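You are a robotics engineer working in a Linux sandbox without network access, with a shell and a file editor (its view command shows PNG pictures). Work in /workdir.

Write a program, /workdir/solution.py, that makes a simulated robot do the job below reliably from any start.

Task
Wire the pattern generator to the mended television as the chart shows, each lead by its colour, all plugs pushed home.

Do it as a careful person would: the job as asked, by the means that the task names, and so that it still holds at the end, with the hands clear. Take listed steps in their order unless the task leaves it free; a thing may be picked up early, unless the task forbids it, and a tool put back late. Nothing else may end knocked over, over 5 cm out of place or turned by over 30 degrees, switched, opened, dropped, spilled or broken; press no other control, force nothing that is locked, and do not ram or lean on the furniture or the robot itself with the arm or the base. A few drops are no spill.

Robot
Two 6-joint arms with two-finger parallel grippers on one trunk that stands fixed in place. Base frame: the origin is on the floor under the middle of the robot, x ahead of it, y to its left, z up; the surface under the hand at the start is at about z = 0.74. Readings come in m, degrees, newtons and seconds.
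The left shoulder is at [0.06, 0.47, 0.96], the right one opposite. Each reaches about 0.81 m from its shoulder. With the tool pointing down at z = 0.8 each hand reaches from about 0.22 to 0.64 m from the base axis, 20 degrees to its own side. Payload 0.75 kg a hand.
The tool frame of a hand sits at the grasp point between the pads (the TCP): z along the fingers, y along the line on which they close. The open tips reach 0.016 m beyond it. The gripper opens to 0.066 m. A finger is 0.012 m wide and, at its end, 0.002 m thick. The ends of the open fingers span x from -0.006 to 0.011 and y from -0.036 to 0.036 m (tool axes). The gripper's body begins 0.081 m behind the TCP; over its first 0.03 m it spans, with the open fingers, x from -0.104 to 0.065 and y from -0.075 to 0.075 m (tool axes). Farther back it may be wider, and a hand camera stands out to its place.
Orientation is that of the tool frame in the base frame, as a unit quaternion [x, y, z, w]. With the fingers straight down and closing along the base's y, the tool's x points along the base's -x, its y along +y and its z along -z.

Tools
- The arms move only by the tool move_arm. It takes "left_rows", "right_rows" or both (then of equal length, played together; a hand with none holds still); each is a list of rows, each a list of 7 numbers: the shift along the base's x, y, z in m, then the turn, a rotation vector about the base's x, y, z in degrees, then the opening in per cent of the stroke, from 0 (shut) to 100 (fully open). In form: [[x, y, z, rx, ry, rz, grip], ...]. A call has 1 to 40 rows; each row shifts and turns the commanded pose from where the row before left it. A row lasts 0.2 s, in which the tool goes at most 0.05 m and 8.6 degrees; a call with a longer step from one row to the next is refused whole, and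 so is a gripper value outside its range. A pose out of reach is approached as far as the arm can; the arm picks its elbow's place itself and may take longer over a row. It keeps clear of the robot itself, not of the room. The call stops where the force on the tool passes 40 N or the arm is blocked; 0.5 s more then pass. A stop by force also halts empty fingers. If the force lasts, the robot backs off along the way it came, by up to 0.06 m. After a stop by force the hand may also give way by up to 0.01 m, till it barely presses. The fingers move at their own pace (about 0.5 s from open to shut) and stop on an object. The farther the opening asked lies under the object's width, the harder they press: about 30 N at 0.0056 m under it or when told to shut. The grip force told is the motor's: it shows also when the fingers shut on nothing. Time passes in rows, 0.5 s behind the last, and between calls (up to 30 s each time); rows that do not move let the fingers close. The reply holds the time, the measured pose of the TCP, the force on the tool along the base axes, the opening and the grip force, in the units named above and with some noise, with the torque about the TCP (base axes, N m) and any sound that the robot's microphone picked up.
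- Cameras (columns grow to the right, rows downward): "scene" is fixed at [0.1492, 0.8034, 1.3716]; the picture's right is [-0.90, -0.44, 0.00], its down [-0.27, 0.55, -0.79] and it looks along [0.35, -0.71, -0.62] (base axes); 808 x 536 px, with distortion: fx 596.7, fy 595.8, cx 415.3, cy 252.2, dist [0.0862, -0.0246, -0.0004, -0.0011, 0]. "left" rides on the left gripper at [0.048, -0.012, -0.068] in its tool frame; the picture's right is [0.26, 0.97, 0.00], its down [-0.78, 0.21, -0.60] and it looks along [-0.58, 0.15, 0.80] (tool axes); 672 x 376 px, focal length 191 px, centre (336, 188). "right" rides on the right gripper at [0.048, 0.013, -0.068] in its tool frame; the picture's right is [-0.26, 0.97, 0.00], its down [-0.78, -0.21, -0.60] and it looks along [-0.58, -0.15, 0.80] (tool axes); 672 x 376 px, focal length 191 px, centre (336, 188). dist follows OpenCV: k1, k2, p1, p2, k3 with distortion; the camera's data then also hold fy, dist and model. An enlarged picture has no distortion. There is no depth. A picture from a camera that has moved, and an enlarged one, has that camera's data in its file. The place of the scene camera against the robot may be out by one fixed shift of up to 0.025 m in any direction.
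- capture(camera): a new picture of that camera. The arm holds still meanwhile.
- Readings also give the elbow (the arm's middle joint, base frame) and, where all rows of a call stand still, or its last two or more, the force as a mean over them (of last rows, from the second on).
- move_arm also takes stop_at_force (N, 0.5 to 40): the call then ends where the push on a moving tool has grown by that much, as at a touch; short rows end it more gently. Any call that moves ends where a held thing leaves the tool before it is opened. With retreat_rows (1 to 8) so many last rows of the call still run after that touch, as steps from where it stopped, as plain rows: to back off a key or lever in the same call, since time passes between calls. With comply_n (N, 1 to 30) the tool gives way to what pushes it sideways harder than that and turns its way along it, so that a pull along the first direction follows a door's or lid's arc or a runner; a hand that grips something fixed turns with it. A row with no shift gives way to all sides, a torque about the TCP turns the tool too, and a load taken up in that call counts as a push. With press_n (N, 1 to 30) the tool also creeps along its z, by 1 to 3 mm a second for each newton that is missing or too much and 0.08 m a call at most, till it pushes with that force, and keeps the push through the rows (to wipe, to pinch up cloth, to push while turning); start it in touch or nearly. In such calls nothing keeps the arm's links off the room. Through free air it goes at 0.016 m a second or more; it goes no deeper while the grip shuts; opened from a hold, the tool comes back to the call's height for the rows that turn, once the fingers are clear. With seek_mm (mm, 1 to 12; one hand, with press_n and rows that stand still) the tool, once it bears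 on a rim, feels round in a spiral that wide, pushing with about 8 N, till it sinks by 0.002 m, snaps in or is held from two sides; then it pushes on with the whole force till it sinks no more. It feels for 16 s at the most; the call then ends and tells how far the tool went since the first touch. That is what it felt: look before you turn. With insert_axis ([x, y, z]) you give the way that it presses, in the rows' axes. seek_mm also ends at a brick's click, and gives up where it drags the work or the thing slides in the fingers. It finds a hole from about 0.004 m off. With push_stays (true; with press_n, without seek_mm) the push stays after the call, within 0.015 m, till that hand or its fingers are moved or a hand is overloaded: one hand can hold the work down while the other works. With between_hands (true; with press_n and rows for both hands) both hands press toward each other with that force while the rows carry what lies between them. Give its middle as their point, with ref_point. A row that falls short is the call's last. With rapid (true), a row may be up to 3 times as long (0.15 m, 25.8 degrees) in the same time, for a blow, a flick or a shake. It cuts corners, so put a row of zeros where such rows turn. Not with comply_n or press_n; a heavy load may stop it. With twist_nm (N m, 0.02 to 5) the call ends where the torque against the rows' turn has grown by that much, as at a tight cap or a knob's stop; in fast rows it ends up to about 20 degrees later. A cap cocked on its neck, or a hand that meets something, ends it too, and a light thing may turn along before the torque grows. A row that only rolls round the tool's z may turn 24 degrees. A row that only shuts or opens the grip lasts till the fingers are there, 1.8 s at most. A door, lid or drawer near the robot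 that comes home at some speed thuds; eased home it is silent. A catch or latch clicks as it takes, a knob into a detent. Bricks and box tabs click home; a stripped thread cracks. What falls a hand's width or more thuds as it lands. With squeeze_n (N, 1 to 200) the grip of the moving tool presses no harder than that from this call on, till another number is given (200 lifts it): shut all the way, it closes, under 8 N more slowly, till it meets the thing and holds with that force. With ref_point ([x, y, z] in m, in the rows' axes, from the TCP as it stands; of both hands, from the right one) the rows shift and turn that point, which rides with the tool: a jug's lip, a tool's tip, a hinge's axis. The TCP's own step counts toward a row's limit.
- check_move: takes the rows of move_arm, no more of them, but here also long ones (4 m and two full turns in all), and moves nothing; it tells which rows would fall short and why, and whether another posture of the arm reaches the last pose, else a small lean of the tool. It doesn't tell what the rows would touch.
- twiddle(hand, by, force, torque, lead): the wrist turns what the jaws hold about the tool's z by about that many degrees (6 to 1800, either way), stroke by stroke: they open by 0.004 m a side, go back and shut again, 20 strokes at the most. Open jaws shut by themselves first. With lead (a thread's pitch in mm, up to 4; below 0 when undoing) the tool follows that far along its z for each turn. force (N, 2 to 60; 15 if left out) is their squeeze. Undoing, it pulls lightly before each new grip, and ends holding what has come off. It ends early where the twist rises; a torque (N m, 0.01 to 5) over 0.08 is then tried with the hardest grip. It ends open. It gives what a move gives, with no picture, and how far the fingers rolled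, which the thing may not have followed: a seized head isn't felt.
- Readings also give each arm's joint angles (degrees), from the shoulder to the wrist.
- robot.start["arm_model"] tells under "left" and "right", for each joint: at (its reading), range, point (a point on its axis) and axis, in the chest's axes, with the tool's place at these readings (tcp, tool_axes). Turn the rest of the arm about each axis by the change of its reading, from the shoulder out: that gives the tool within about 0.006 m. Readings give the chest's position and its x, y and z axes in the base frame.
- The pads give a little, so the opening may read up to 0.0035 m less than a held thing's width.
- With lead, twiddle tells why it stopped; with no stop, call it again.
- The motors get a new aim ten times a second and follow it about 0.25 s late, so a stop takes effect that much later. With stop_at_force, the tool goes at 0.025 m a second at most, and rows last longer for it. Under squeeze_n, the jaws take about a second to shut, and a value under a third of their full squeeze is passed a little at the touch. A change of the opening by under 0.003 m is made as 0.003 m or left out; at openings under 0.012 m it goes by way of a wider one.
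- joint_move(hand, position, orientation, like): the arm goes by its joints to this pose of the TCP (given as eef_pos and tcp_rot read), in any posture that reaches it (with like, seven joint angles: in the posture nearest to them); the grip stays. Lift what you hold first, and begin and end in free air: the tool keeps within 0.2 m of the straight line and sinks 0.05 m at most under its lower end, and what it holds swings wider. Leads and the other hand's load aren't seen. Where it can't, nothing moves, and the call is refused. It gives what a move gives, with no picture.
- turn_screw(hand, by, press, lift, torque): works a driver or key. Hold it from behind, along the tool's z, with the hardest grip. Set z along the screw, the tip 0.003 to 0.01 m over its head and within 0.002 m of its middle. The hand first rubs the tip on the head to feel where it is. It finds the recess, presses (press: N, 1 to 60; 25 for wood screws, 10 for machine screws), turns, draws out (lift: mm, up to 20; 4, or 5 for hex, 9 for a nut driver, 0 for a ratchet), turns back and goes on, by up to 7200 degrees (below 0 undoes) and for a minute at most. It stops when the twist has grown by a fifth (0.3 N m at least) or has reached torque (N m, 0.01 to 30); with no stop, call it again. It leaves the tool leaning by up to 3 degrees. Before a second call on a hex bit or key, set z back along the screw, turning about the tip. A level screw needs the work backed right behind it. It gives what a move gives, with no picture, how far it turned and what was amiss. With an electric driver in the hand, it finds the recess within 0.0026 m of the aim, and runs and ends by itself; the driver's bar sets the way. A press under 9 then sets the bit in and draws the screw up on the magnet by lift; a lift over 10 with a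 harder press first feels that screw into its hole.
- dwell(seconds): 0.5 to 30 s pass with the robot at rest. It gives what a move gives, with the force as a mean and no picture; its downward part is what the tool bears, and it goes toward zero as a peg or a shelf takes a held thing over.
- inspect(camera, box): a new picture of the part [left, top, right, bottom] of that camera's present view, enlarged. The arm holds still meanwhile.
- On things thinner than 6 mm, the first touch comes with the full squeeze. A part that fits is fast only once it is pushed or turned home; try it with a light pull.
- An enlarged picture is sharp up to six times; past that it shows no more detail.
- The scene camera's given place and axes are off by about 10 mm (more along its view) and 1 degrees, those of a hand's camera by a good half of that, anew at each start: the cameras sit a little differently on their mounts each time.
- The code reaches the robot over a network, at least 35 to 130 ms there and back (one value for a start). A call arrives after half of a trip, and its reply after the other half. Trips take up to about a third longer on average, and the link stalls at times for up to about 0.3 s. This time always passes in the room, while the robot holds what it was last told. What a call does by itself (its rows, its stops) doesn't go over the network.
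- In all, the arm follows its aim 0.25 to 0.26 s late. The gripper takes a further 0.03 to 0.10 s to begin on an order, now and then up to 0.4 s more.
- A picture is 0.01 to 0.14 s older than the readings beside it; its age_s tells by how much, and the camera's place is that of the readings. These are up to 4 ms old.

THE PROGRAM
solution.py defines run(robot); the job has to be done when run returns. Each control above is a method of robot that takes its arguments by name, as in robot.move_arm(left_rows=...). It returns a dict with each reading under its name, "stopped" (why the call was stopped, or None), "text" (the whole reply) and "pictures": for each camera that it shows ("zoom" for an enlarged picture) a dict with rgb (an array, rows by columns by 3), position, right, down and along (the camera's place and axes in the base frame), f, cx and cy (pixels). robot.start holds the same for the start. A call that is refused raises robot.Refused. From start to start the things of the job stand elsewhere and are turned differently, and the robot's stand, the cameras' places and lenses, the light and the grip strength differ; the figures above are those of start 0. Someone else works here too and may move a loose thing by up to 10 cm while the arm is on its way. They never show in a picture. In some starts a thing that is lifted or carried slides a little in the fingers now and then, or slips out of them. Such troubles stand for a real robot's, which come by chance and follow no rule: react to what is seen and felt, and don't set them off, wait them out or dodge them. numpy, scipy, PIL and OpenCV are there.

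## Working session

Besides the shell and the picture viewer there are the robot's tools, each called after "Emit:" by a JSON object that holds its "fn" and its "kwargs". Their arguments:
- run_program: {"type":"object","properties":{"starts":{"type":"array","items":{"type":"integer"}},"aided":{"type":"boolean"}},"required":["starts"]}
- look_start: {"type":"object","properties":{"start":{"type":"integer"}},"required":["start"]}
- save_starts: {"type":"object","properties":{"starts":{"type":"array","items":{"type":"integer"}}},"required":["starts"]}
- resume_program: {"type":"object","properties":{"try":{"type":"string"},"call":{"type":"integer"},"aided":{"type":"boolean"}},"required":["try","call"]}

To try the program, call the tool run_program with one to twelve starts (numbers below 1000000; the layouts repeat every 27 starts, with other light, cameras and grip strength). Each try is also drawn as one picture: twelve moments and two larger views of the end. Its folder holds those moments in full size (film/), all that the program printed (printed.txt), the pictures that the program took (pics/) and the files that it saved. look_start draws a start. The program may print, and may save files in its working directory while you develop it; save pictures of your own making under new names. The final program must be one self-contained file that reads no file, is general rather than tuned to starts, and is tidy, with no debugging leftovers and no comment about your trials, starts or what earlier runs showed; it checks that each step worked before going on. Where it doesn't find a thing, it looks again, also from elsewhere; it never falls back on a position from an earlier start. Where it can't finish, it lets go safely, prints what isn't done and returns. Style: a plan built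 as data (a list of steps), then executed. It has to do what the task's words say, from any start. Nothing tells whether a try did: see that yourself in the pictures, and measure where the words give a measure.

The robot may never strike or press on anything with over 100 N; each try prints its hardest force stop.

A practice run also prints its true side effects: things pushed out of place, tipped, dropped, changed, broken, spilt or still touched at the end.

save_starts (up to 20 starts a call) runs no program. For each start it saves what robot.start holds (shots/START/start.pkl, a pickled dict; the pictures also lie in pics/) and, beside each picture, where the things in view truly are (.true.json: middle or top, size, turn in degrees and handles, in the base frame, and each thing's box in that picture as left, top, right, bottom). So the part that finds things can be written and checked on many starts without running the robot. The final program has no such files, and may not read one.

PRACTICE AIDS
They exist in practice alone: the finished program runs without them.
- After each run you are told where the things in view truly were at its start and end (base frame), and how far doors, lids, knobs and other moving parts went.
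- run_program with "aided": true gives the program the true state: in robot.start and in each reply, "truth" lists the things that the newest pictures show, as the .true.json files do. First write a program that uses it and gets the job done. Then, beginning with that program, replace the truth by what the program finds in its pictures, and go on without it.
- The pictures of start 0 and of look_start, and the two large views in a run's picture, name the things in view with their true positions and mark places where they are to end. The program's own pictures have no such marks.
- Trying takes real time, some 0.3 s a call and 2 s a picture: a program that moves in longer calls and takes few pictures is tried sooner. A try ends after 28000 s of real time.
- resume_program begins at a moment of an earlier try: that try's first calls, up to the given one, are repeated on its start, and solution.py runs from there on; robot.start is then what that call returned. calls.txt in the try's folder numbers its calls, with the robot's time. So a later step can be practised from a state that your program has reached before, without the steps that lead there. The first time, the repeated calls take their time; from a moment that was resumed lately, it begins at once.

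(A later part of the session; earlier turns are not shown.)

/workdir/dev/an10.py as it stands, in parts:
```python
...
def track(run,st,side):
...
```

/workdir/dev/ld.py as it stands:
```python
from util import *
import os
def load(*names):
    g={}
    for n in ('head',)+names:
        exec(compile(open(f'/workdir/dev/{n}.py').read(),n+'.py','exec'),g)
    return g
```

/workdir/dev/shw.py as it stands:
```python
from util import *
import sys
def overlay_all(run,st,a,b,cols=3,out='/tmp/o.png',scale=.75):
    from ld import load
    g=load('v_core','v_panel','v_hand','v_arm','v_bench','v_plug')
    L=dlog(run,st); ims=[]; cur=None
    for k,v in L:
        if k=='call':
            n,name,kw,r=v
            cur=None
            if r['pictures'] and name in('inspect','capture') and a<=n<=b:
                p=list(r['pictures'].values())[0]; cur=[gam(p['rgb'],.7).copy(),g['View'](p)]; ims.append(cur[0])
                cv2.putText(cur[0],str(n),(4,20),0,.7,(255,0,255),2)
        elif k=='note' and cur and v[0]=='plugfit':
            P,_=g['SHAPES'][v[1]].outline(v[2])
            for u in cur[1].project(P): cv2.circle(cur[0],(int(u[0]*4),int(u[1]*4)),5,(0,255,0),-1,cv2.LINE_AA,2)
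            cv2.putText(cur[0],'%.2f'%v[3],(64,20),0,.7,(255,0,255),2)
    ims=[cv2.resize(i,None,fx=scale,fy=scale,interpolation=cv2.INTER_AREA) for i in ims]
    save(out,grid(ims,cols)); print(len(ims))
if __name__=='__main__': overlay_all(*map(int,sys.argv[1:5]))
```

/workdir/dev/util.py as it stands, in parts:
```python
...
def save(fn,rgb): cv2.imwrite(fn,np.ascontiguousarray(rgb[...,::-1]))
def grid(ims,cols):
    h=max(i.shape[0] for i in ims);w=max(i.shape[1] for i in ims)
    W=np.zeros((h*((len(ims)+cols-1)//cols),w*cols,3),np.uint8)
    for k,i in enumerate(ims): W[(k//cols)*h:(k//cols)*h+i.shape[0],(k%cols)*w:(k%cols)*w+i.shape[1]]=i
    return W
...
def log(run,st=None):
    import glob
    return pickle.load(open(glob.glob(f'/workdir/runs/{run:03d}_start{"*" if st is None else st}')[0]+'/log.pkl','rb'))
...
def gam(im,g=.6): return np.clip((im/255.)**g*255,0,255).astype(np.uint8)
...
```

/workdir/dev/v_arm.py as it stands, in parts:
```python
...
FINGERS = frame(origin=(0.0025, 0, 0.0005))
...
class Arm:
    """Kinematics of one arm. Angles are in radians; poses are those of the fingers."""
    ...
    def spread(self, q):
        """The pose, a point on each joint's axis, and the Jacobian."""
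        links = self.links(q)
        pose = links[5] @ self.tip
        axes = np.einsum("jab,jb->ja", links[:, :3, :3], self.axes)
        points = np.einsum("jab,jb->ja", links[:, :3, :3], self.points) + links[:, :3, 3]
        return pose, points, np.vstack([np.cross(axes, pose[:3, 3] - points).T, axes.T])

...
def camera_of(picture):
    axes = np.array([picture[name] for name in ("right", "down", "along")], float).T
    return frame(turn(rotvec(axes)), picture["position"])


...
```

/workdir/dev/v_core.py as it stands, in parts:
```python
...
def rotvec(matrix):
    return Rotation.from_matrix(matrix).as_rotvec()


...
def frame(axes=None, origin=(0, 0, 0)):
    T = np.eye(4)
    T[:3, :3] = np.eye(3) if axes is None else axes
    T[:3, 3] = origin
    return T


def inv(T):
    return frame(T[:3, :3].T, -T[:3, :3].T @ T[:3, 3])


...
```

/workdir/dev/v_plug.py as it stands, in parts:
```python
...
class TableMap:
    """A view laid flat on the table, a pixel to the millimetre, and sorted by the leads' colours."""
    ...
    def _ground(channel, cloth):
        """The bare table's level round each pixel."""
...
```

Emit:
{"fn": "run_program", "kwargs": {"starts": [0,10,5]}}

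```text
start 0: the program ran to its end; ended at 639 s after 514 calls; force stops 10, the hardest at 43 N; side effects: none; picture: runs/012_start0/film.png
truly, at the start (base frame, m): yellow lead middle [0.325, 0.134, 0.743]; yellow plug middle [0.267, 0.413, 0.746], turned 5.0 degrees; yellow plug middle [0.372, -0.147, 0.746], turned 5.0 degrees; white lead middle [0.32, -0.074, 0.743]; white plug middle [0.279, 0.21, 0.746], turned -172.0 degrees; white plug middle [0.368, -0.359, 0.746], turned 7.0 degrees; red lead middle [0.414, 0.034, 0.742]; red plug middle [0.418, 0.325, 0.746], turned -179.0 degrees; red plug middle [0.413, -0.257, 0.746], turned -179.0 degrees; black lead middle [0.32, 0.067, 0.742]; black plug middle [0.336, 0.354, 0.747], turned -2.0 degrees; black plug middle [0.309, -0.219, 0.747], turned 0.0 degrees; pattern generator middle [0.581, 0.176, 0.788], turned -70.0 degrees; mended television middle [0.627, -0.111, 0.862], turned -91.0 degrees; wiring chart middle [0.747, 0.238, 0.88], turned -92.0 degrees
truly, at the end (base frame, m): yellow lead middle [0.323, 0.132, 0.752]; yellow plug middle [0.266, 0.412, 0.746], turned 14.0 degrees; white lead middle [0.315, -0.089, 0.743]; white plug middle [0.273, 0.179, 0.746], turned -6.0 degrees; red lead middle [0.364, 0.045, 0.752]; red plug middle [0.374, 0.323, 0.746], turned 8.0 degrees; red plug middle [0.474, -0.135, 0.795], turned 95.0 degrees; black lead middle [0.32, 0.067, 0.742]; black plug middle [0.336, 0.354, 0.747], turned -1.0 degrees; black plug middle [0.309, -0.219, 0.747], turned 1.0 degrees; blue fuse pack middle [0.322, -0.64, 0.751], turned -84.0 degrees; green battery pack middle [0.452, -0.64, 0.749], turned -95.0 degrees; brown flat box lid flap middle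 [0.402, -0.734, 0.741], turned to 0.0 degrees (shut 90.0, open 0.0); brown flat box left lid wing middle [0.286, -0.832, 0.741], turned to 0.0 degrees (shut 90.0, open 0.0); brown flat box lid middle [0.402, -0.835, 0.741], turned to 0.0 degrees (shut 90.0, open 0.0)
truly, parts that move: brown flat box lid flap turns from 90 (shut) to 0 (open) degrees: 0 at the start, 0 to 0 on the way, 0 at the end; brown flat box left lid wing turns from 90 (shut) to 0 (open) degrees: 0 at the start, 0 to 0 on the way, 0 at the end; brown flat box lid turns from 90 (shut) to 0 (open) degrees: 0 at the start, 0 to 0 on the way, 0 at the end
found 8
y t r 0.0 ! the panel isn't to be made out; ! its plug is no longer where it was seen; r g l 10.0 laid; r t r 14.0 laid; r t r 10.0 laid; r t r 14.0 laid; r t r 14.0 laid; r t r 10.0 laid; r t r 14.0 laid; r t r 0.0 laid; r t r 0.0 ! the panel isn't to be made out; ! its plug is no longer where it was seen; w g l 14.0 laid; w g l 14.0 laid; 
filled 0
cpu 32

start 10: the program ran to its end; ended at 625 s after 416 calls; force stops 0; side effects: none; picture: runs/012_start10/film.png
truly, at the start (base frame, m): yellow lead middle [0.409, -0.052, 0.743]; yellow plug middle [0.439, 0.232, 0.746], turned -9.0 degrees; yellow plug middle [0.39, -0.333, 0.746], turned -162.0 degrees; white lead middle [0.319, -0.005, 0.742]; white plug middle [0.382, 0.279, 0.746], turned -13.0 degrees; white plug middle [0.258, -0.29, 0.746], turned -15.0 degrees; red lead middle [0.412, -0.178, 0.743]; red plug middle [0.445, 0.111, 0.746], turned 179.0 degrees; red plug middle [0.377, -0.465, 0.746], turned -6.0 degrees; black lead middle [0.441, -0.271, 0.747]; black plug middle [0.455, 0.013, 0.747], turned -169.0 degrees; black plug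 middle [0.423, -0.557, 0.746], turned 7.0 degrees; mended television middle [0.617, -0.244, 0.862], turned -92.0 degrees; pattern generator middle [0.558, 0.02, 0.788], turned -89.0 degrees; wiring chart middle [0.713, 0.161, 0.88], turned -82.0 degrees
truly, at the end (base frame, m): yellow lead middle [0.405, -0.024, 0.742]; yellow plug middle [0.434, 0.243, 0.746], turned -3.0 degrees; yellow plug middle [0.352, -0.271, 0.746], turned -164.0 degrees; white lead middle [0.311, -0.004, 0.743]; white plug middle [0.257, -0.29, 0.746], turned 168.0 degrees; red lead middle [0.374, -0.179, 0.743]; red plug middle [0.34, 0.106, 0.746], turned 2.0 degrees; red plug middle [0.377, -0.467, 0.746], turned 175.0 degrees; black lead middle [0.448, -0.271, 0.744]; black plug middle [0.461, 0.014, 0.747], turned -172.0 degrees; black plug middle [0.431, -0.557, 0.747], turned -175.0 degrees; blue fuse pack middle [0.322, -0.79, 0.751], turned -84.0 degrees; green battery pack middle [0.452, -0.79, 0.749], turned -95.0 degrees; mended television middle [0.617, -0.244, 0.862], turned -92.0 degrees; brown flat box lid flap middle [0.402, -0.884, 0.741], turned to 0.0 degrees (shut 90.0, open 0.0)
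truly, parts that move: brown flat box lid flap turns from 90 (shut) to 0 (open) degrees: 0 at the start, 0 to 0 on the way, 0 at the end
found 7
r g l 11.3 laid; r g l 14.0 laid; r g l 0.0 laid; r g l 14.0 laid; r g l 14.0 laid; r g l 14.0 laid; r g l 14.0 laid; r g l 14.0 laid; r g l 14.0 laid; y t r 14.0 laid; y t r 14.0 laid; y t r 14.0 laid; y t r 14.0 laid; y t r 14.0 laid; 
filled 0
cpu 29

start 5: the program ran to its end; ended at 643 s after 561 calls; force stops 3, the hardest at 40 N; side effects: none; picture: runs/012_start5/film.png
truly, at the start (base frame, m): yellow lead middle [0.406, -0.059, 0.742]; yellow plug middle [0.436, 0.229, 0.746], turned -9.0 degrees; yellow plug middle [0.364, -0.345, 0.746], turned 176.0 degrees; white lead middle [0.23, 0.088, 0.742]; white plug middle [0.233, 0.379, 0.746], turned -1.0 degrees; white plug middle [0.229, -0.203, 0.746], turned -3.0 degrees; red lead middle [0.382, 0.083, 0.743]; red plug middle [0.343, 0.369, 0.746], turned 8.0 degrees; red plug middle [0.426, -0.201, 0.746], turned -167.0 degrees; black lead middle [0.315, -0.014, 0.742]; black plug middle [0.315, 0.274, 0.747], turned -1.0 degrees; black plug middle [0.317, -0.303, 0.747], turned 0.0 degrees; pattern generator middle [0.579, 0.189, 0.788], turned -79.0 degrees; wiring chart middle [0.752, 0.261, 0.88], turned -89.0 degrees; mended television middle [0.621, -0.097, 0.862], turned -86.0 degrees
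truly, at the end (base frame, m): yellow lead middle [0.379, 0.01, 0.751]; yellow plug middle [0.472, 0.244, 0.795], turned -74.0 degrees; yellow plug middle [0.37, -0.279, 0.746], turned 175.0 degrees; white lead middle [0.229, 0.088, 0.742]; white plug middle [0.233, 0.379, 0.746], turned 0.0 degrees; white plug middle [0.229, -0.203, 0.746], turned 0.0 degrees; red lead middle [0.307, 0.068, 0.744]; red plug middle [0.343, 0.355, 0.746], turned -4.0 degrees; red plug middle [0.341, -0.202, 0.746], turned -132.0 degrees; black lead middle [0.309, -0.015, 0.742]; black plug middle [0.315, 0.272, 0.747], turned -6.0 degrees; black plug middle [0.317, -0.303, 0.747], turned 0.0 degrees; blue fuse pack middle [0.322, -0.64, 0.751], turned -84.0 degrees; green battery pack middle [0.452, -0.64, 0.749], turned -95.0 degrees; brown flat box lid flap middle [0.402, -0.734, 0.741], turned to 0.0 degrees (shut 90.0, open 0.0); brown flat box left lid wing middle [0.286, -0.832, 0.741], turned to 0.0 degrees (shut 90.0, open 0.0)
truly, parts that move: brown flat box lid flap turns from 90 (shut) to 0 (open) degrees: 0 at the start, 0 to 0 on the way, 0 at the end; brown flat box left lid wing turns from 90 (shut) to 0 (open) degrees: 0 at the start, 0 to 0 on the way, 0 at the end
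found 8
y g l 1.6 laid; y g l 0.0 ! the plug has slipped out of the fingers; ! its plug is no longer where it was seen; r t r 14.0 laid; r t r 14.0 laid; r t r 0.0 laid; r t r 0.0 laid; r t r 0.0 laid; r t r 0.0 laid; r t r 0.0 laid; r t r 0.0 laid; r t r 0.0 laid; r t r 0.0 laid; r t r 0.0 laid; 
filled 0
cpu 46
```

```bash
cd /workdir/dev; cat > tr.py <<'E'
from ld import *
import sys
g=load('v_core'); globals().update(g)
def f(v,k=1e3,d=1): return '['+' '.join('%.*f'%(d,x*k) for x in v)+']'
def hs(H):
    if H is None: return 'None'
    a,t=H[:3,0],H[:3,3]; back=t[0]/a[0]; c=t-back*a
    return 'back%.1f bite%.1f y%.1f tilt%.1f yaw%.1f'%(back*1e3,16-c[2]*1e3,c[1]*1e3,np.degrees(np.arcsin(a[2])),np.degrees(a[1]))
def trace(run,st,a=0,b=10**9,skip=()):
    n=0
    for k,v in log(run,st):
        if k=='call':
            n=v[0]
            if a<=n<=b and (v[3]['stopped'] or v[3].get('heard')): print(n,'STOP',str(v[3]['stopped'])[:95],v[3].get('heard'))
        elif k=='note' and a<=n<=b and v[0] not in skip:
            t=v[0]
            if t=='measure': print(n,t,f(v[1][:3,3]),f(rotvec(v[1][:3,:3]),57.3),hs(v[2]))
            elif t=='advance': print(n,' adv %.1f'%(v[1]*1e3),f(v[2]),f(v[3],1,0))
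            elif t=='push': print(n,t,v[1],f(v[2]),v[3:])
            elif t=='down': print(n,t,'%.1f'%(v[1]*1e3),f(v[2][:3]),f(v[2][3:],57.3),f(v[3],1,0))
            elif t=='taken': print(n,t,v[1],v[2],hs(v[3]))
            elif t=='hold': print(n,'HOLD',v[1],v[2],'tilt%.0f roll%.0f back%.0f raised%.1f bite%.1f open%.0f'%(np.degrees(np.arcsin(v[3]['frame'][0,2])),v[3]['roll'],v[3]['back']*1e3,v[3]['raised']*1e3,v[3]['bite']*1e3,v[4]*1e3),v[5])
            elif t=='survey': print(n,t,v[1],'%.2f'%v[2],f(v[3],1e3,0),v[4])
            elif t=='plugfit': print(n,' fit %.2f'%v[3])
            elif t=='match': print(n,' match',v[2],'%.2f'%v[3],f(v[4],1,2))
            elif t in('trouble','say'): print(n,'!!',*v[1:])
if __name__=='__main__':
    a=sys.argv[1:]; trace(*[int(x) for x in a if x.isdigit()],skip=[x for x in a if not x.isdigit()])
E
python tr.py 12 0 50 150; python tr.py 12 5 70 190 match plugfit
```

```text
53  fit 0.96
53 survey red 1.09 [428 320 746] True
54  fit 0.91
54 survey black 0.92 [346 352 747] True
57  fit 0.92
57 survey yellow 0.96 [382 -146 746] True
58  fit 0.91
58 survey red 0.80 [424 -250 746] True
62  fit 0.94
62 survey white 1.09 [380 -358 746] True
63  fit 0.90
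63 survey black 0.92 [318 -216 747] True
67  fit 0.92
67 survey white 1.07 [288 204 746] True
78  fit 0.96
78 survey yellow 1.06 [278 410 746] True
82  fit 0.98
82 HOLD the yellow lead in VIDEO of the television right tilt30 roll0 back34 raised0.0 bite4.4 open22 False
85  fit 0.98
90 down 0.8 [-0.0 1.1 0.8] [0.9 -0.6 0.5] [-2 -0 8]
94  fit 0.99
94 taken 0.0109 0.0109 back34.1 bite3.3 y0.0 tilt29.1 yaw0.2
96  match near 0.70 [0.99 0.99]
99  match close 0.65 [0.96 0.97]
100  fit 0.93
100 measure [-27.0 -2.3 3.3] [-0.3 1.5 0.5] back34.2 bite3.6 y0.1 tilt30.5 yaw-0.4
101  adv -17.0 [-17.0 1.7 0.7] [-4 -6 3]
102  adv -11.0 [-11.7 -0.2 0.4] [-5 -6 4]
103  adv -6.5 [-6.5 0.8 -0.4] [-5 -7 2]
104  match close 0.81 [0.99 0.99]
105  fit 0.93
105 measure [-6.1 -1.3 0.4] [0.1 -1.0 -0.2] back34.2 bite3.5 y0.1 tilt29.2 yaw0.0
106  adv -3.3 [-3.5 2.1 -0.0] [-5 -7 1]
107  adv -0.7 [-1.4 -0.2 -0.1] [-2 -2 2]
108  adv 2.6 [0.8 0.7 0.3] [-6 -8 2]
109  adv 4.8 [2.8 1.9 -0.3] [-7 -7 2]
110  adv 6.8 [4.2 2.1 -0.6] [-9 -8 4]
111  adv 8.2 [6.7 2.0 -0.3] [-9 -8 3]
112 push 18 [10.6 2.9 -3.6] ('',)
113 STOP stopped in row 11 (right hand): the force on the tool passed its limit at 40 N (the readings ar None
113 push 25 [28.2 3.1 -12.0] ('',)
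114 STOP stopped in row 5 (right hand): the force on the tool passed its limit at 40 N (the readings are None
114 push 30 [29.4 4.0 -14.5] ('',)
115  match close 0.15 []
117 !! the panel isn't to be made out
120  fit 0.35
121  fit 0.54
122  fit 0.31
123  fit 0.00
123 !! its plug is no longer where it was seen
127  fit 0.96
127 HOLD the red lead in RIGHT of the generator left tilt0 roll0 back32 raised0.0 bite6.2 open22 False
130  fit 0.92
134 down 0.7 [0.3 0.1 0.7] [-0.1 -0.5 0.1] [-6 2 10]
138  fit 0.91
138 taken 0.0109 0.0109 back30.5 bite4.6 y0.3 tilt1.6 yaw0.0
148  fit 0.98
148 HOLD the red lead in RIGHT of the television right tilt0 roll0 back39 raised4.4 bite1.9 open22 False
70 HOLD the yellow lead in VIDEO of the generator left tilt25 roll-10 back34 raised0.0 bite3.1 open22 False
78 down 1.4 [0.5 -0.3 1.5] [0.3 0.4 -0.5] [-8 4 17]
82 taken 0.0106 0.0106 back35.6 bite2.1 y0.1 tilt25.3 yaw-0.4
88 measure [-27.5 -0.4 4.8] [0.0 -0.1 0.3] back35.6 bite1.9 y0.1 tilt25.3 yaw-0.7
100 HOLD the yellow lead in VIDEO of the generator left tilt30 roll0 back34 raised0.0 bite4.4 open22 False
107 down 0.1 [0.2 0.3 0.1] [-0.3 0.5 -0.3] [-4 2 8]
111 taken 0.0109 0.0109 back35.2 bite4.0 y0.0 tilt32.0 yaw-0.3
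117 measure [-26.9 -0.2 4.8] [0.1 -0.4 0.0] back35.1 bite3.7 y0.1 tilt32.0 yaw-0.4
118  adv -17.0 [-16.3 1.1 1.6] [-4 4 2]
119  adv -11.0 [-10.9 -0.3 0.3] [-5 4 3]
120  adv -6.5 [-6.3 0.3 -0.4] [-2 3 3]
122 measure [-7.2 -1.0 -0.2] [-0.1 -0.6 0.6] back35.0 bite3.4 y0.1 tilt31.7 yaw-0.4
123  adv -4.4 [-4.1 0.2 -0.7] [-2 3 2]
124  adv -1.3 [-2.0 0.8 0.1] [-4 4 2]
125  adv 2.0 [1.4 -0.6 0.4] [-6 5 3]
126  adv 5.4 [1.8 -0.1 -1.6] [-10 6 5]
127  adv 5.8 [1.8 -0.3 -1.7] [-12 7 6]
128  adv 5.8 [2.0 -0.6 -2.1] [-17 12 6]
130 measure [0.6 -1.6 -0.8] [-0.2 -1.5 0.7] back35.0 bite3.5 y0.1 tilt30.5 yaw-0.7
134  adv -17.0 [-18.7 2.2 2.2] [5 -6 -4]
135  adv -11.0 [-15.8 -0.2 2.1] [4 -5 -3]
136  adv -6.5 [-10.9 0.5 1.3] [5 -6 -4]
138 measure [-11.6 -0.9 1.2] [-3.5 1.4 -3.0] back35.1 bite3.7 y0.1 tilt31.0 yaw-0.6
139  adv -8.8 [-10.2 0.9 0.5] [3 -6 -5]
140  adv -7.4 [-10.3 0.9 0.6] [3 -4 -4]
141  adv -7.5 [-9.9 0.3 0.4] [4 -6 -5]
142  adv -7.1 [-10.2 0.5 0.4] [2 -2 -4]
143  adv -7.4 [-10.2 0.6 0.2] [4 -4 -4]
144  adv -7.4 [-10.3 0.5 0.1] [1 -3 -2]
145  adv -7.5 [-9.3 0.7 1.0] [3 -3 -2]
147 measure [-10.5 -0.6 1.4] [-4.1 1.6 -3.2] back35.1 bite3.7 y0.1 tilt31.0 yaw-0.4
151  adv -17.0 [-15.5 2.4 2.0] [-4 5 2]
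152  adv -11.0 [-11.7 -0.8 -0.1] [-4 5 2]
153  adv -6.5 [-6.9 -0.2 -0.0] [-4 5 2]
155 measure [-7.7 -1.6 0.4] [0.2 -0.1 -0.1] back35.1 bite3.8 y0.1 tilt31.3 yaw-0.4
156  adv -4.9 [-4.2 1.6 -0.2] [-4 4 2]
157  adv -1.4 [-1.0 -1.2 0.6] [-4 4 2]
158  adv 3.0 [2.9 1.3 -0.7] [-5 4 3]
159  adv 6.9 [4.9 1.2 -0.8] [-8 6 5]
160 push 18 [10.0 0.6 -4.1] ('',)
161 push 25 [24.7 0.8 -12.7] ('',)
162 STOP stopped in row 3 (left hand): the force on the tool passed its limit at 40 N (the readings are  None
162 push 30 [25.2 1.5 -12.9] ('',)
166 !! the plug has slipped out of the fingers
171 !! its plug is no longer where it was seen
175 HOLD the red lead in RIGHT of the television right tilt0 roll0 back32 raised4.4 bite1.9 open22 False
184 down -0.5 [-0.6 -0.0 -0.5] [0.1 -0.1 0.0] [-4 -2 2]
188 taken 0.0106 0.0105 back33.0 bite1.2 y-0.3 tilt1.0 yaw-0.0
```

```bash
cd /workdir/dev; cat > shc.py <<'E'
from util import *
import sys
ims=[]
run=int(sys.argv[1])
for st in sys.argv[2].split(','):
    n=0
    for k,v in log(run,int(st)):
        if k=='call': n=v[0]
        if k=='note' and v[0]=='clutter' and int(sys.argv[3])<=n<=int(sys.argv[4]):
            im=gam(np.clip(v[2],0,255),.7)[30:130,30:130]; c=v[3][30:130,30:130]
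            im=cv2.resize(im,None,fx=2,fy=2,interpolation=cv2.INTER_CUBIC); c=cv2.resize(c.astype(np.float32),None,fx=2,fy=2)
            cs,_=cv2.findContours((c>.5).astype(np.uint8),cv2.RETR_LIST,cv2.CHAIN_APPROX_NONE)
            cv2.drawContours(im,cs,-1,(0,255,0),1); cv2.putText(im,f'{st}:{n}',(2,12),0,.45,(255,0,255),1); ims.append(im)
save('/tmp/o.png',grid(ims[:40],8))
E
python shc.py 12 0,10,5 70 260
```

```text
(no output)
```

View /tmp/o.png

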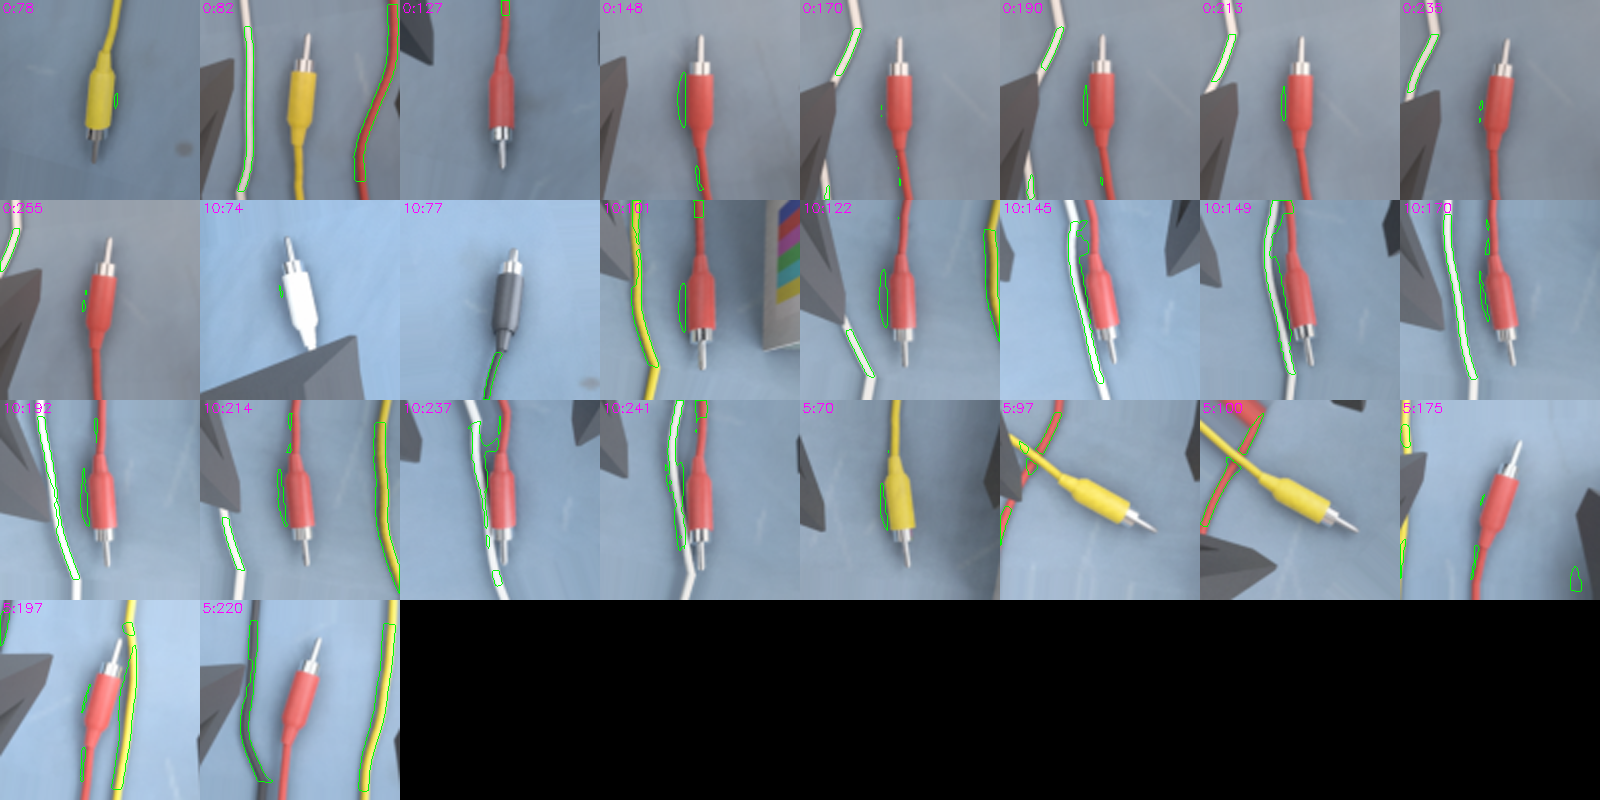

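```bash
cd /workdir/dev; python - <<'E'
from ld import *
g=load('v_core','v_panel','v_hand','v_arm'); globals().update(g)
np.set_printoptions(precision=2)
for st,side in((0,'right'),(5,'left')):
    L=log(12,st); last=None; k0=0
    for k,v in L:
        if k!='call': continue
        n,name,kw,r=v
        if side+'_eef_pos' in r: last=frame(Rotation.from_quat(r[side+'_tcp_rot']).as_matrix(),r[side+'_eef_pos']); t=r['t']
        elif kw.get('camera')==side and (n<6 or 80<n<135):
            p=list(r['pictures'].values())[0]; M=inv(last)@camera_of(p)
            if k0==0: M0=M;k0=1; print({a:b for a,b in p.items() if a!='rgb'},[a for a in r])
            E=M@inv(M0); print(st,n,E[:3,3]*1e3,np.degrees(rotvec(E[:3,:3])))
E
python shw.py 12 5 120 166
```

```text
{'position': array([ 0.29, -0.08,  1.11]), 'right': array([ 0.25,  0.97, -0.02]), 'down': array([ 0.78, -0.19,  0.59]), 'along': array([ 0.57, -0.16, -0.81]), 'f': 190.6, 'cx': 336.0, 'cy': 188.0, 'age_s': 0.041} ['stopped', 'text', 'taken', 'pictures']
0 4 [ 0.  0. -0.] [0. 0. 0.]
0 81 [1.12 0.98 0.74] [-0.13 -0.03 -0.03]
0 82 [1.13 0.98 0.74] [-0.13 -0.03 -0.02]
0 85 [0.96 0.92 0.42] [-0.09  0.02 -0.13]
0 94 [1.18 0.96 0.35] [-0.14 -0.02 -0.04]
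0 96 [ 0.2   1.74 -0.31] [-0.16 -0.17 -0.02]
0 99 [0.62 1.96 0.  ] [-0.11 -0.14 -0.13]
0 100 [0.62 1.96 0.  ] [-0.11 -0.14 -0.13]
0 104 [ 0.07  1.53 -0.04] [-0.13 -0.17 -0.1 ]
0 105 [0.16 1.52 0.  ] [-0.13 -0.17 -0.1 ]
0 115 [0.07 1.87 0.04] [-0.13 -0.13 -0.03]
0 119 [0.88 1.25 0.25] [-0.11 -0.06 -0.08]
0 120 [0.8  1.24 0.19] [-0.11 -0.06 -0.08]
0 121 [0.8  1.24 0.19] [-0.11 -0.06 -0.07]
0 122 [0.79 1.24 0.19] [-0.11 -0.06 -0.07]
0 123 [0.79 1.24 0.19] [-0.11 -0.06 -0.07]
{'position': array([0.33, 0.26, 1.1 ]), 'right': array([-0.25,  0.97,  0.01]), 'down': array([0.78, 0.2 , 0.59]), 'along': array([ 0.57,  0.16, -0.81]), 'f': 190.6, 'cx': 336.0, 'cy': 188.0, 'age_s': 0.03} ['stopped', 'text', 'taken', 'pictures']
5 2 [-0. -0.  0.] [0. 0. 0.]
5 82 [-1.13  0.41 -0.78] [-0.    0.02  0.02]
5 84 [-0.97  1.2  -0.31] [ 0.11  0.02 -0.03]
5 87 [-0.87  1.5  -0.35] [ 0.13  0.01 -0.01]
5 88 [-0.87  1.5  -0.35] [ 0.12  0.01 -0.01]
5 96 [-1.21  0.35 -0.88] [ 0.13 -0.08 -0.03]
5 97 [-1.21  0.35 -0.89] [ 0.13 -0.08 -0.02]
5 99 [-0.88  1.05 -0.62] [ 0.21 -0.02  0.05]
5 100 [-0.89  1.05 -0.62] [ 0.21 -0.02  0.06]
5 103 [-1.37  1.3  -0.8 ] [ 0.1  -0.01  0.11]
5 111 [-0.82  0.82 -0.56] [ 0.07 -0.01  0.06]
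5 113 [-0.61  0.87 -0.73] [ 0.2   0.   -0.03]
5 116 [-0.84  1.03 -0.66] [ 0.07  0.05 -0.  ]
5 117 [-0.84  1.04 -0.66] [ 0.07  0.05 -0.  ]
5 121 [-0.98  1.18 -0.62] [ 0.04  0.01 -0.02]
5 122 [-0.9   1.13 -0.58] [ 0.03  0.04 -0.06]
5 129 [-1.04  1.33 -0.87] [ 0.1  -0.05  0.06]
5 130 [-1.04  1.34 -0.87] [ 0.1  -0.05  0.05]
5 133 [-0.85  1.3  -0.65] [ 0.02 -0.11  0.11]
14
```

View /tmp/o.png

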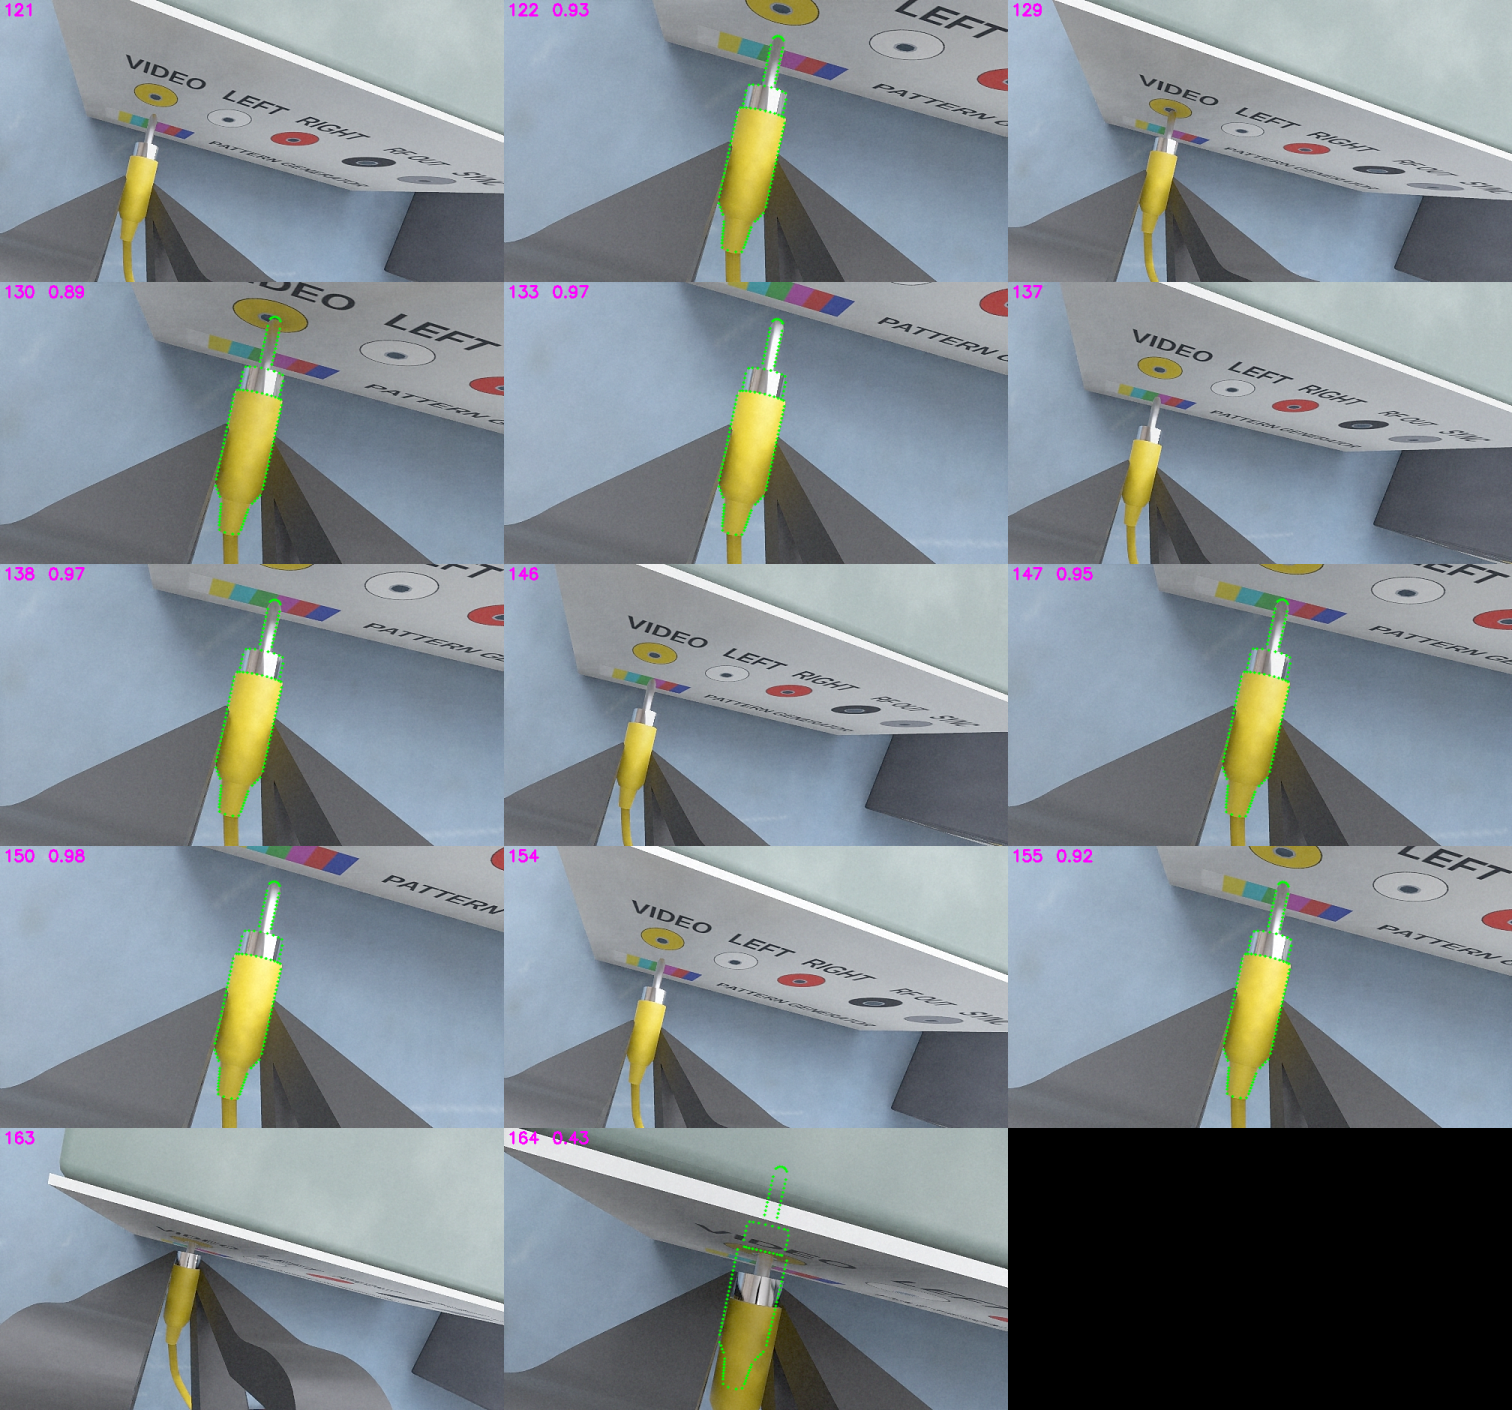

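```bash
cd /workdir/dev; python - <<'E'
from an10 import *
np.set_printoptions(precision=2,linewidth=220)
for run,st,side in((11,0,'right'),(12,0,'right'),(12,0,'left'),(12,5,'left'),(12,5,'right'),(12,10,'left')):
    S=[v for k,v in log(run,st) if k=='start'][0]
    arm=Arm(S['arm_model'][side],frame(np.array(S['chest axes'],float).T,S['chest position']))
    o=track(run,st,side); X=[];Y=[]
    def tau(b):
        P,_,J=arm.spread(np.radians(b[5])); J[:3]+=np.cross(J[3:].T,-P[:3,:3]@FINGERS[:3,3]).T
        return J.T@np.r_[b[8][side+'_ft_force'],b[8][side+'_ft_torque']]
    for a,b in zip(o,o[1:]):
        if b[2]==0 or b[8]['stopped'] or np.abs(b[5]-a[5]).max()>3 or np.abs(b[7]).max()<1e-9: continue
        X.append(b[6]-b[5]-a[6]+a[5]);Y.append(tau(b)-tau(a))
    X=np.array(X);Y=np.array(Y)
    print(run,st,side,len(X),'K Nm/rad',-(X*Y).sum(0)/(X*X).sum(0)*57.3,'corr',np.array([np.corrcoef(X[:,j],Y[:,j])[0,1] for j in range(6)]),'sx',X.std(0))
o=track(12,5,'left')
S=[v for k,v in log(12,5) if k=='start'][0];side='left'
arm=Arm(S['arm_model'][side],frame(np.array(S['chest axes'],float).T,S['chest position']))
for b in o:
    if 118<=b[0]<=145: print(b[0],'lag',b[6]-b[5],'tau',tau(b),b[8]['left_ft_force'],b[8]['left_ft_torque'])
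E
```

```text
11 0 right 137 K Nm/rad [-148.19   39.68  215.86    4.47  129.4    -0.78] corr [ 0.44 -0.39 -0.55 -0.1  -0.45  0.06] sx [0.07 0.26 0.16 0.17 0.13 0.2 ]
12 0 right 181 K Nm/rad [ 37.91 102.98 146.84   2.9   67.84   1.66] corr [-0.27 -0.79 -0.45 -0.09 -0.45 -0.15] sx [0.16 0.57 0.2  0.27 0.29 0.33]
12 0 left 31 K Nm/rad [ 70.25 154.03 168.74   2.28  81.62   4.18] corr [-0.4  -0.92 -0.3  -0.06 -0.74 -0.36] sx [0.1  0.47 0.1  0.15 0.31 0.21]
12 5 left 44 K Nm/rad [ 17.19 110.63 225.53  12.42 180.65   3.94] corr [-0.21 -0.8  -0.81 -0.32 -0.75 -0.47] sx [0.28 0.53 0.33 0.39 0.25 0.48]
12 5 right 214 K Nm/rad [ 35.09 138.89 212.92   9.67 110.65   1.63] corr [-0.2  -0.85 -0.73 -0.21 -0.68 -0.18] sx [0.16 0.64 0.29 0.27 0.43 0.34]
12 10 left 107 K Nm/rad [  3.01 112.08 205.85  -2.71 105.41   2.37] corr [-0.02 -0.78 -0.62  0.05 -0.49 -0.18] sx [0.13 0.66 0.27 0.19 0.31 0.23]
118 lag [ 0.27  0.81 -0.29 -3.8  -0.78  4.02] tau [-0.35 -0.06  1.82  0.33  0.97  0.05] [-4.7, 3.4, 2.5] [0.13, 0.01, 0.13]
119 lag [ 0.24  0.7  -0.17 -3.75 -0.89  4.28] tau [-0.18 -0.08  1.99  0.27  1.04 -0.05] [-5.4, 3.5, 2.8] [0.2, -0.03, 0.06]
120 lag [ 0.37  0.61  0.16 -4.78 -1.04  5.01] tau [-0.51 -0.79  0.86  0.13  0.8   0.05] [-3.0, 2.8, 3.5] [0.08, 0.03, 0.11]
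123 lag [ 0.24  0.47  0.18 -4.43 -0.95  4.36] tau [-0.47 -0.11  1.08  0.25  0.76  0.11] [-2.7, 2.2, 1.8] [0.14, 0.04, 0.22]
124 lag [ 0.23  0.6  -0.06 -4.21 -0.92  4.19] tau [-0.3   0.22  1.97  0.27  0.98 -0.02] [-4.8, 3.3, 1.8] [0.18, -0.04, 0.08]
125 lag [ 0.18  0.67  0.09 -4.84 -1.03  4.75] tau [ 0.16  0.04  2.47  0.42  1.02 -0.02] [-7.2, 3.6, 2.8] [0.09, -0.03, 0.02]
126 lag [-0.18  0.68 -0.18 -5.15 -1.15  4.49] tau [ 0.71 -0.32  3.4   0.68  1.35  0.03] [-11.4, 4.4, 4.9] [0.1, -0.11, 0.08]
127 lag [-0.64  0.68 -0.59 -4.82 -1.2   3.42] tau [ 0.95 -0.47  3.64  0.88  1.48  0.12] [-12.8, 4.2, 5.8] [0.16, -0.04, 0.23]
128 lag [-1.    0.61 -0.69 -5.65 -1.4   3.6 ] tau [0.85 0.36 6.21 1.28 2.18 0.11] [-18.7, 8.2, 5.9] [-0.07, -0.19, 0.07]
131 lag [ 0.49 -0.7   0.77 -4.67 -0.69  4.99] tau [ 0.36  0.96 -1.75 -0.16 -1.16  0.06] [5.9, -4.4, -5.0] [-0.11, 0.04, 0.01]
132 lag [ 0.39 -0.74  0.78 -4.   -1.05  4.06] tau [ 0.96  0.88 -1.66 -0.17 -1.23 -0.04] [4.5, -5.3, -4.6] [0.02, -0.03, -0.04]
134 lag [ 0.43 -0.64  0.76 -4.89 -1.12  5.05] tau [ 0.26  0.84 -1.82 -0.06 -0.92  0.15] [5.8, -4.8, -4.4] [0.11, 0.09, 0.23]
135 lag [ 0.12 -0.56  0.72 -4.95 -1.44  4.84] tau [ 0.5   0.47 -1.65 -0.07 -0.78  0.08] [4.5, -4.5, -3.0] [0.16, 0.08, 0.18]
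136 lag [ 0.08 -0.53  0.6  -4.72 -1.39  4.68] tau [ 0.39  0.68 -2.   -0.13 -0.89  0.09] [6.0, -5.0, -4.1] [0.16, 0.03, 0.19]
139 lag [ 0.08 -0.57  0.7  -4.8  -1.38  4.74] tau [ 0.91  1.35 -1.25 -0.1  -0.87 -0.05] [4.5, -5.2, -5.2] [0.23, 0.02, 0.07]
140 lag [ 0.04 -0.54  0.68 -4.73 -1.58  4.62] tau [ 0.14  1.16 -0.83 -0.14 -0.46 -0.04] [4.1, -2.9, -4.2] [0.19, 0.01, 0.06]
141 lag [ 0.2  -0.53  0.67 -4.94 -1.38  5.36] tau [ 0.7   1.14 -1.54 -0.17 -0.85 -0.04] [5.2, -5.1, -4.9] [0.25, -0.01, 0.09]
142 lag [ 0.15 -0.51  0.65 -5.05 -1.47  5.47] tau [ 0.26  1.31 -0.18 -0.05 -0.44 -0.06] [2.4, -1.9, -4.2] [0.0, -0.03, -0.07]
143 lag [ 0.23 -0.49  0.63 -5.46 -1.38  5.84] tau [ 0.09  1.2  -0.8  -0.18 -0.38 -0.08] [4.2, -2.8, -4.2] [0.26, 0.01, 0.05]
144 lag [ 0.36 -0.45  0.61 -6.14 -1.28  6.35] tau [ 0.46  0.64 -0.49 -0.08 -0.36 -0.05] [1.8, -2.3, -2.4] [0.14, -0.05, 0.02]
145 lag [ 0.43 -0.45  0.61 -5.53 -1.25  5.51] tau [-0.14  0.48 -1.   -0.07 -0.34  0.07] [3.7, -2.1, -2.4] [0.1, 0.04, 0.13]
```

```bash
cd /workdir/dev; python - <<'E'
from ld import *
g=load('v_core','v_panel','v_hand','v_arm','v_bench','v_plug'); globals().update(g)
ims=[]
for st,ns in((0,(54,63,148,190)),(10,(77,122,170,237)),(5,(197,220,70))):
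    n=0
    for k,v in log(12,st):
        if k=='call': n=v[0]
        if k=='note' and v[0]=='clutter' and n in ns:
            im=v[2][30:130,30:130]; r,gr,b=cv2.split(np.log(im+6)); light=(r+gr+b)/3; warm=r-b
            cool=np.percentile(warm,30); cloth=np.abs(warm-cool)<.11
            dark=TableMap._ground(light,cloth)-light
            a=cv2.applyColorMap(np.clip(dark/1.2*255,0,255).astype(np.uint8),cv2.COLORMAP_TURBO)[...,::-1]
            w=cv2.applyColorMap(np.clip((warm-cool+.2)/.8*255,0,255).astype(np.uint8),cv2.COLORMAP_TURBO)[...,::-1]
            ims.append(cv2.resize(np.vstack([np.clip(im,0,255).astype(np.uint8),a,w]),None,fx=1.4,fy=1.4))
bar=cv2.applyColorMap(np.tile(np.linspace(255,0,420).astype(np.uint8)[:,None],(1,20)),cv2.COLORMAP_TURBO)[...,::-1]
save('/tmp/o.png',np.hstack(ims+[bar]))
E
```

```text
(no output)
```

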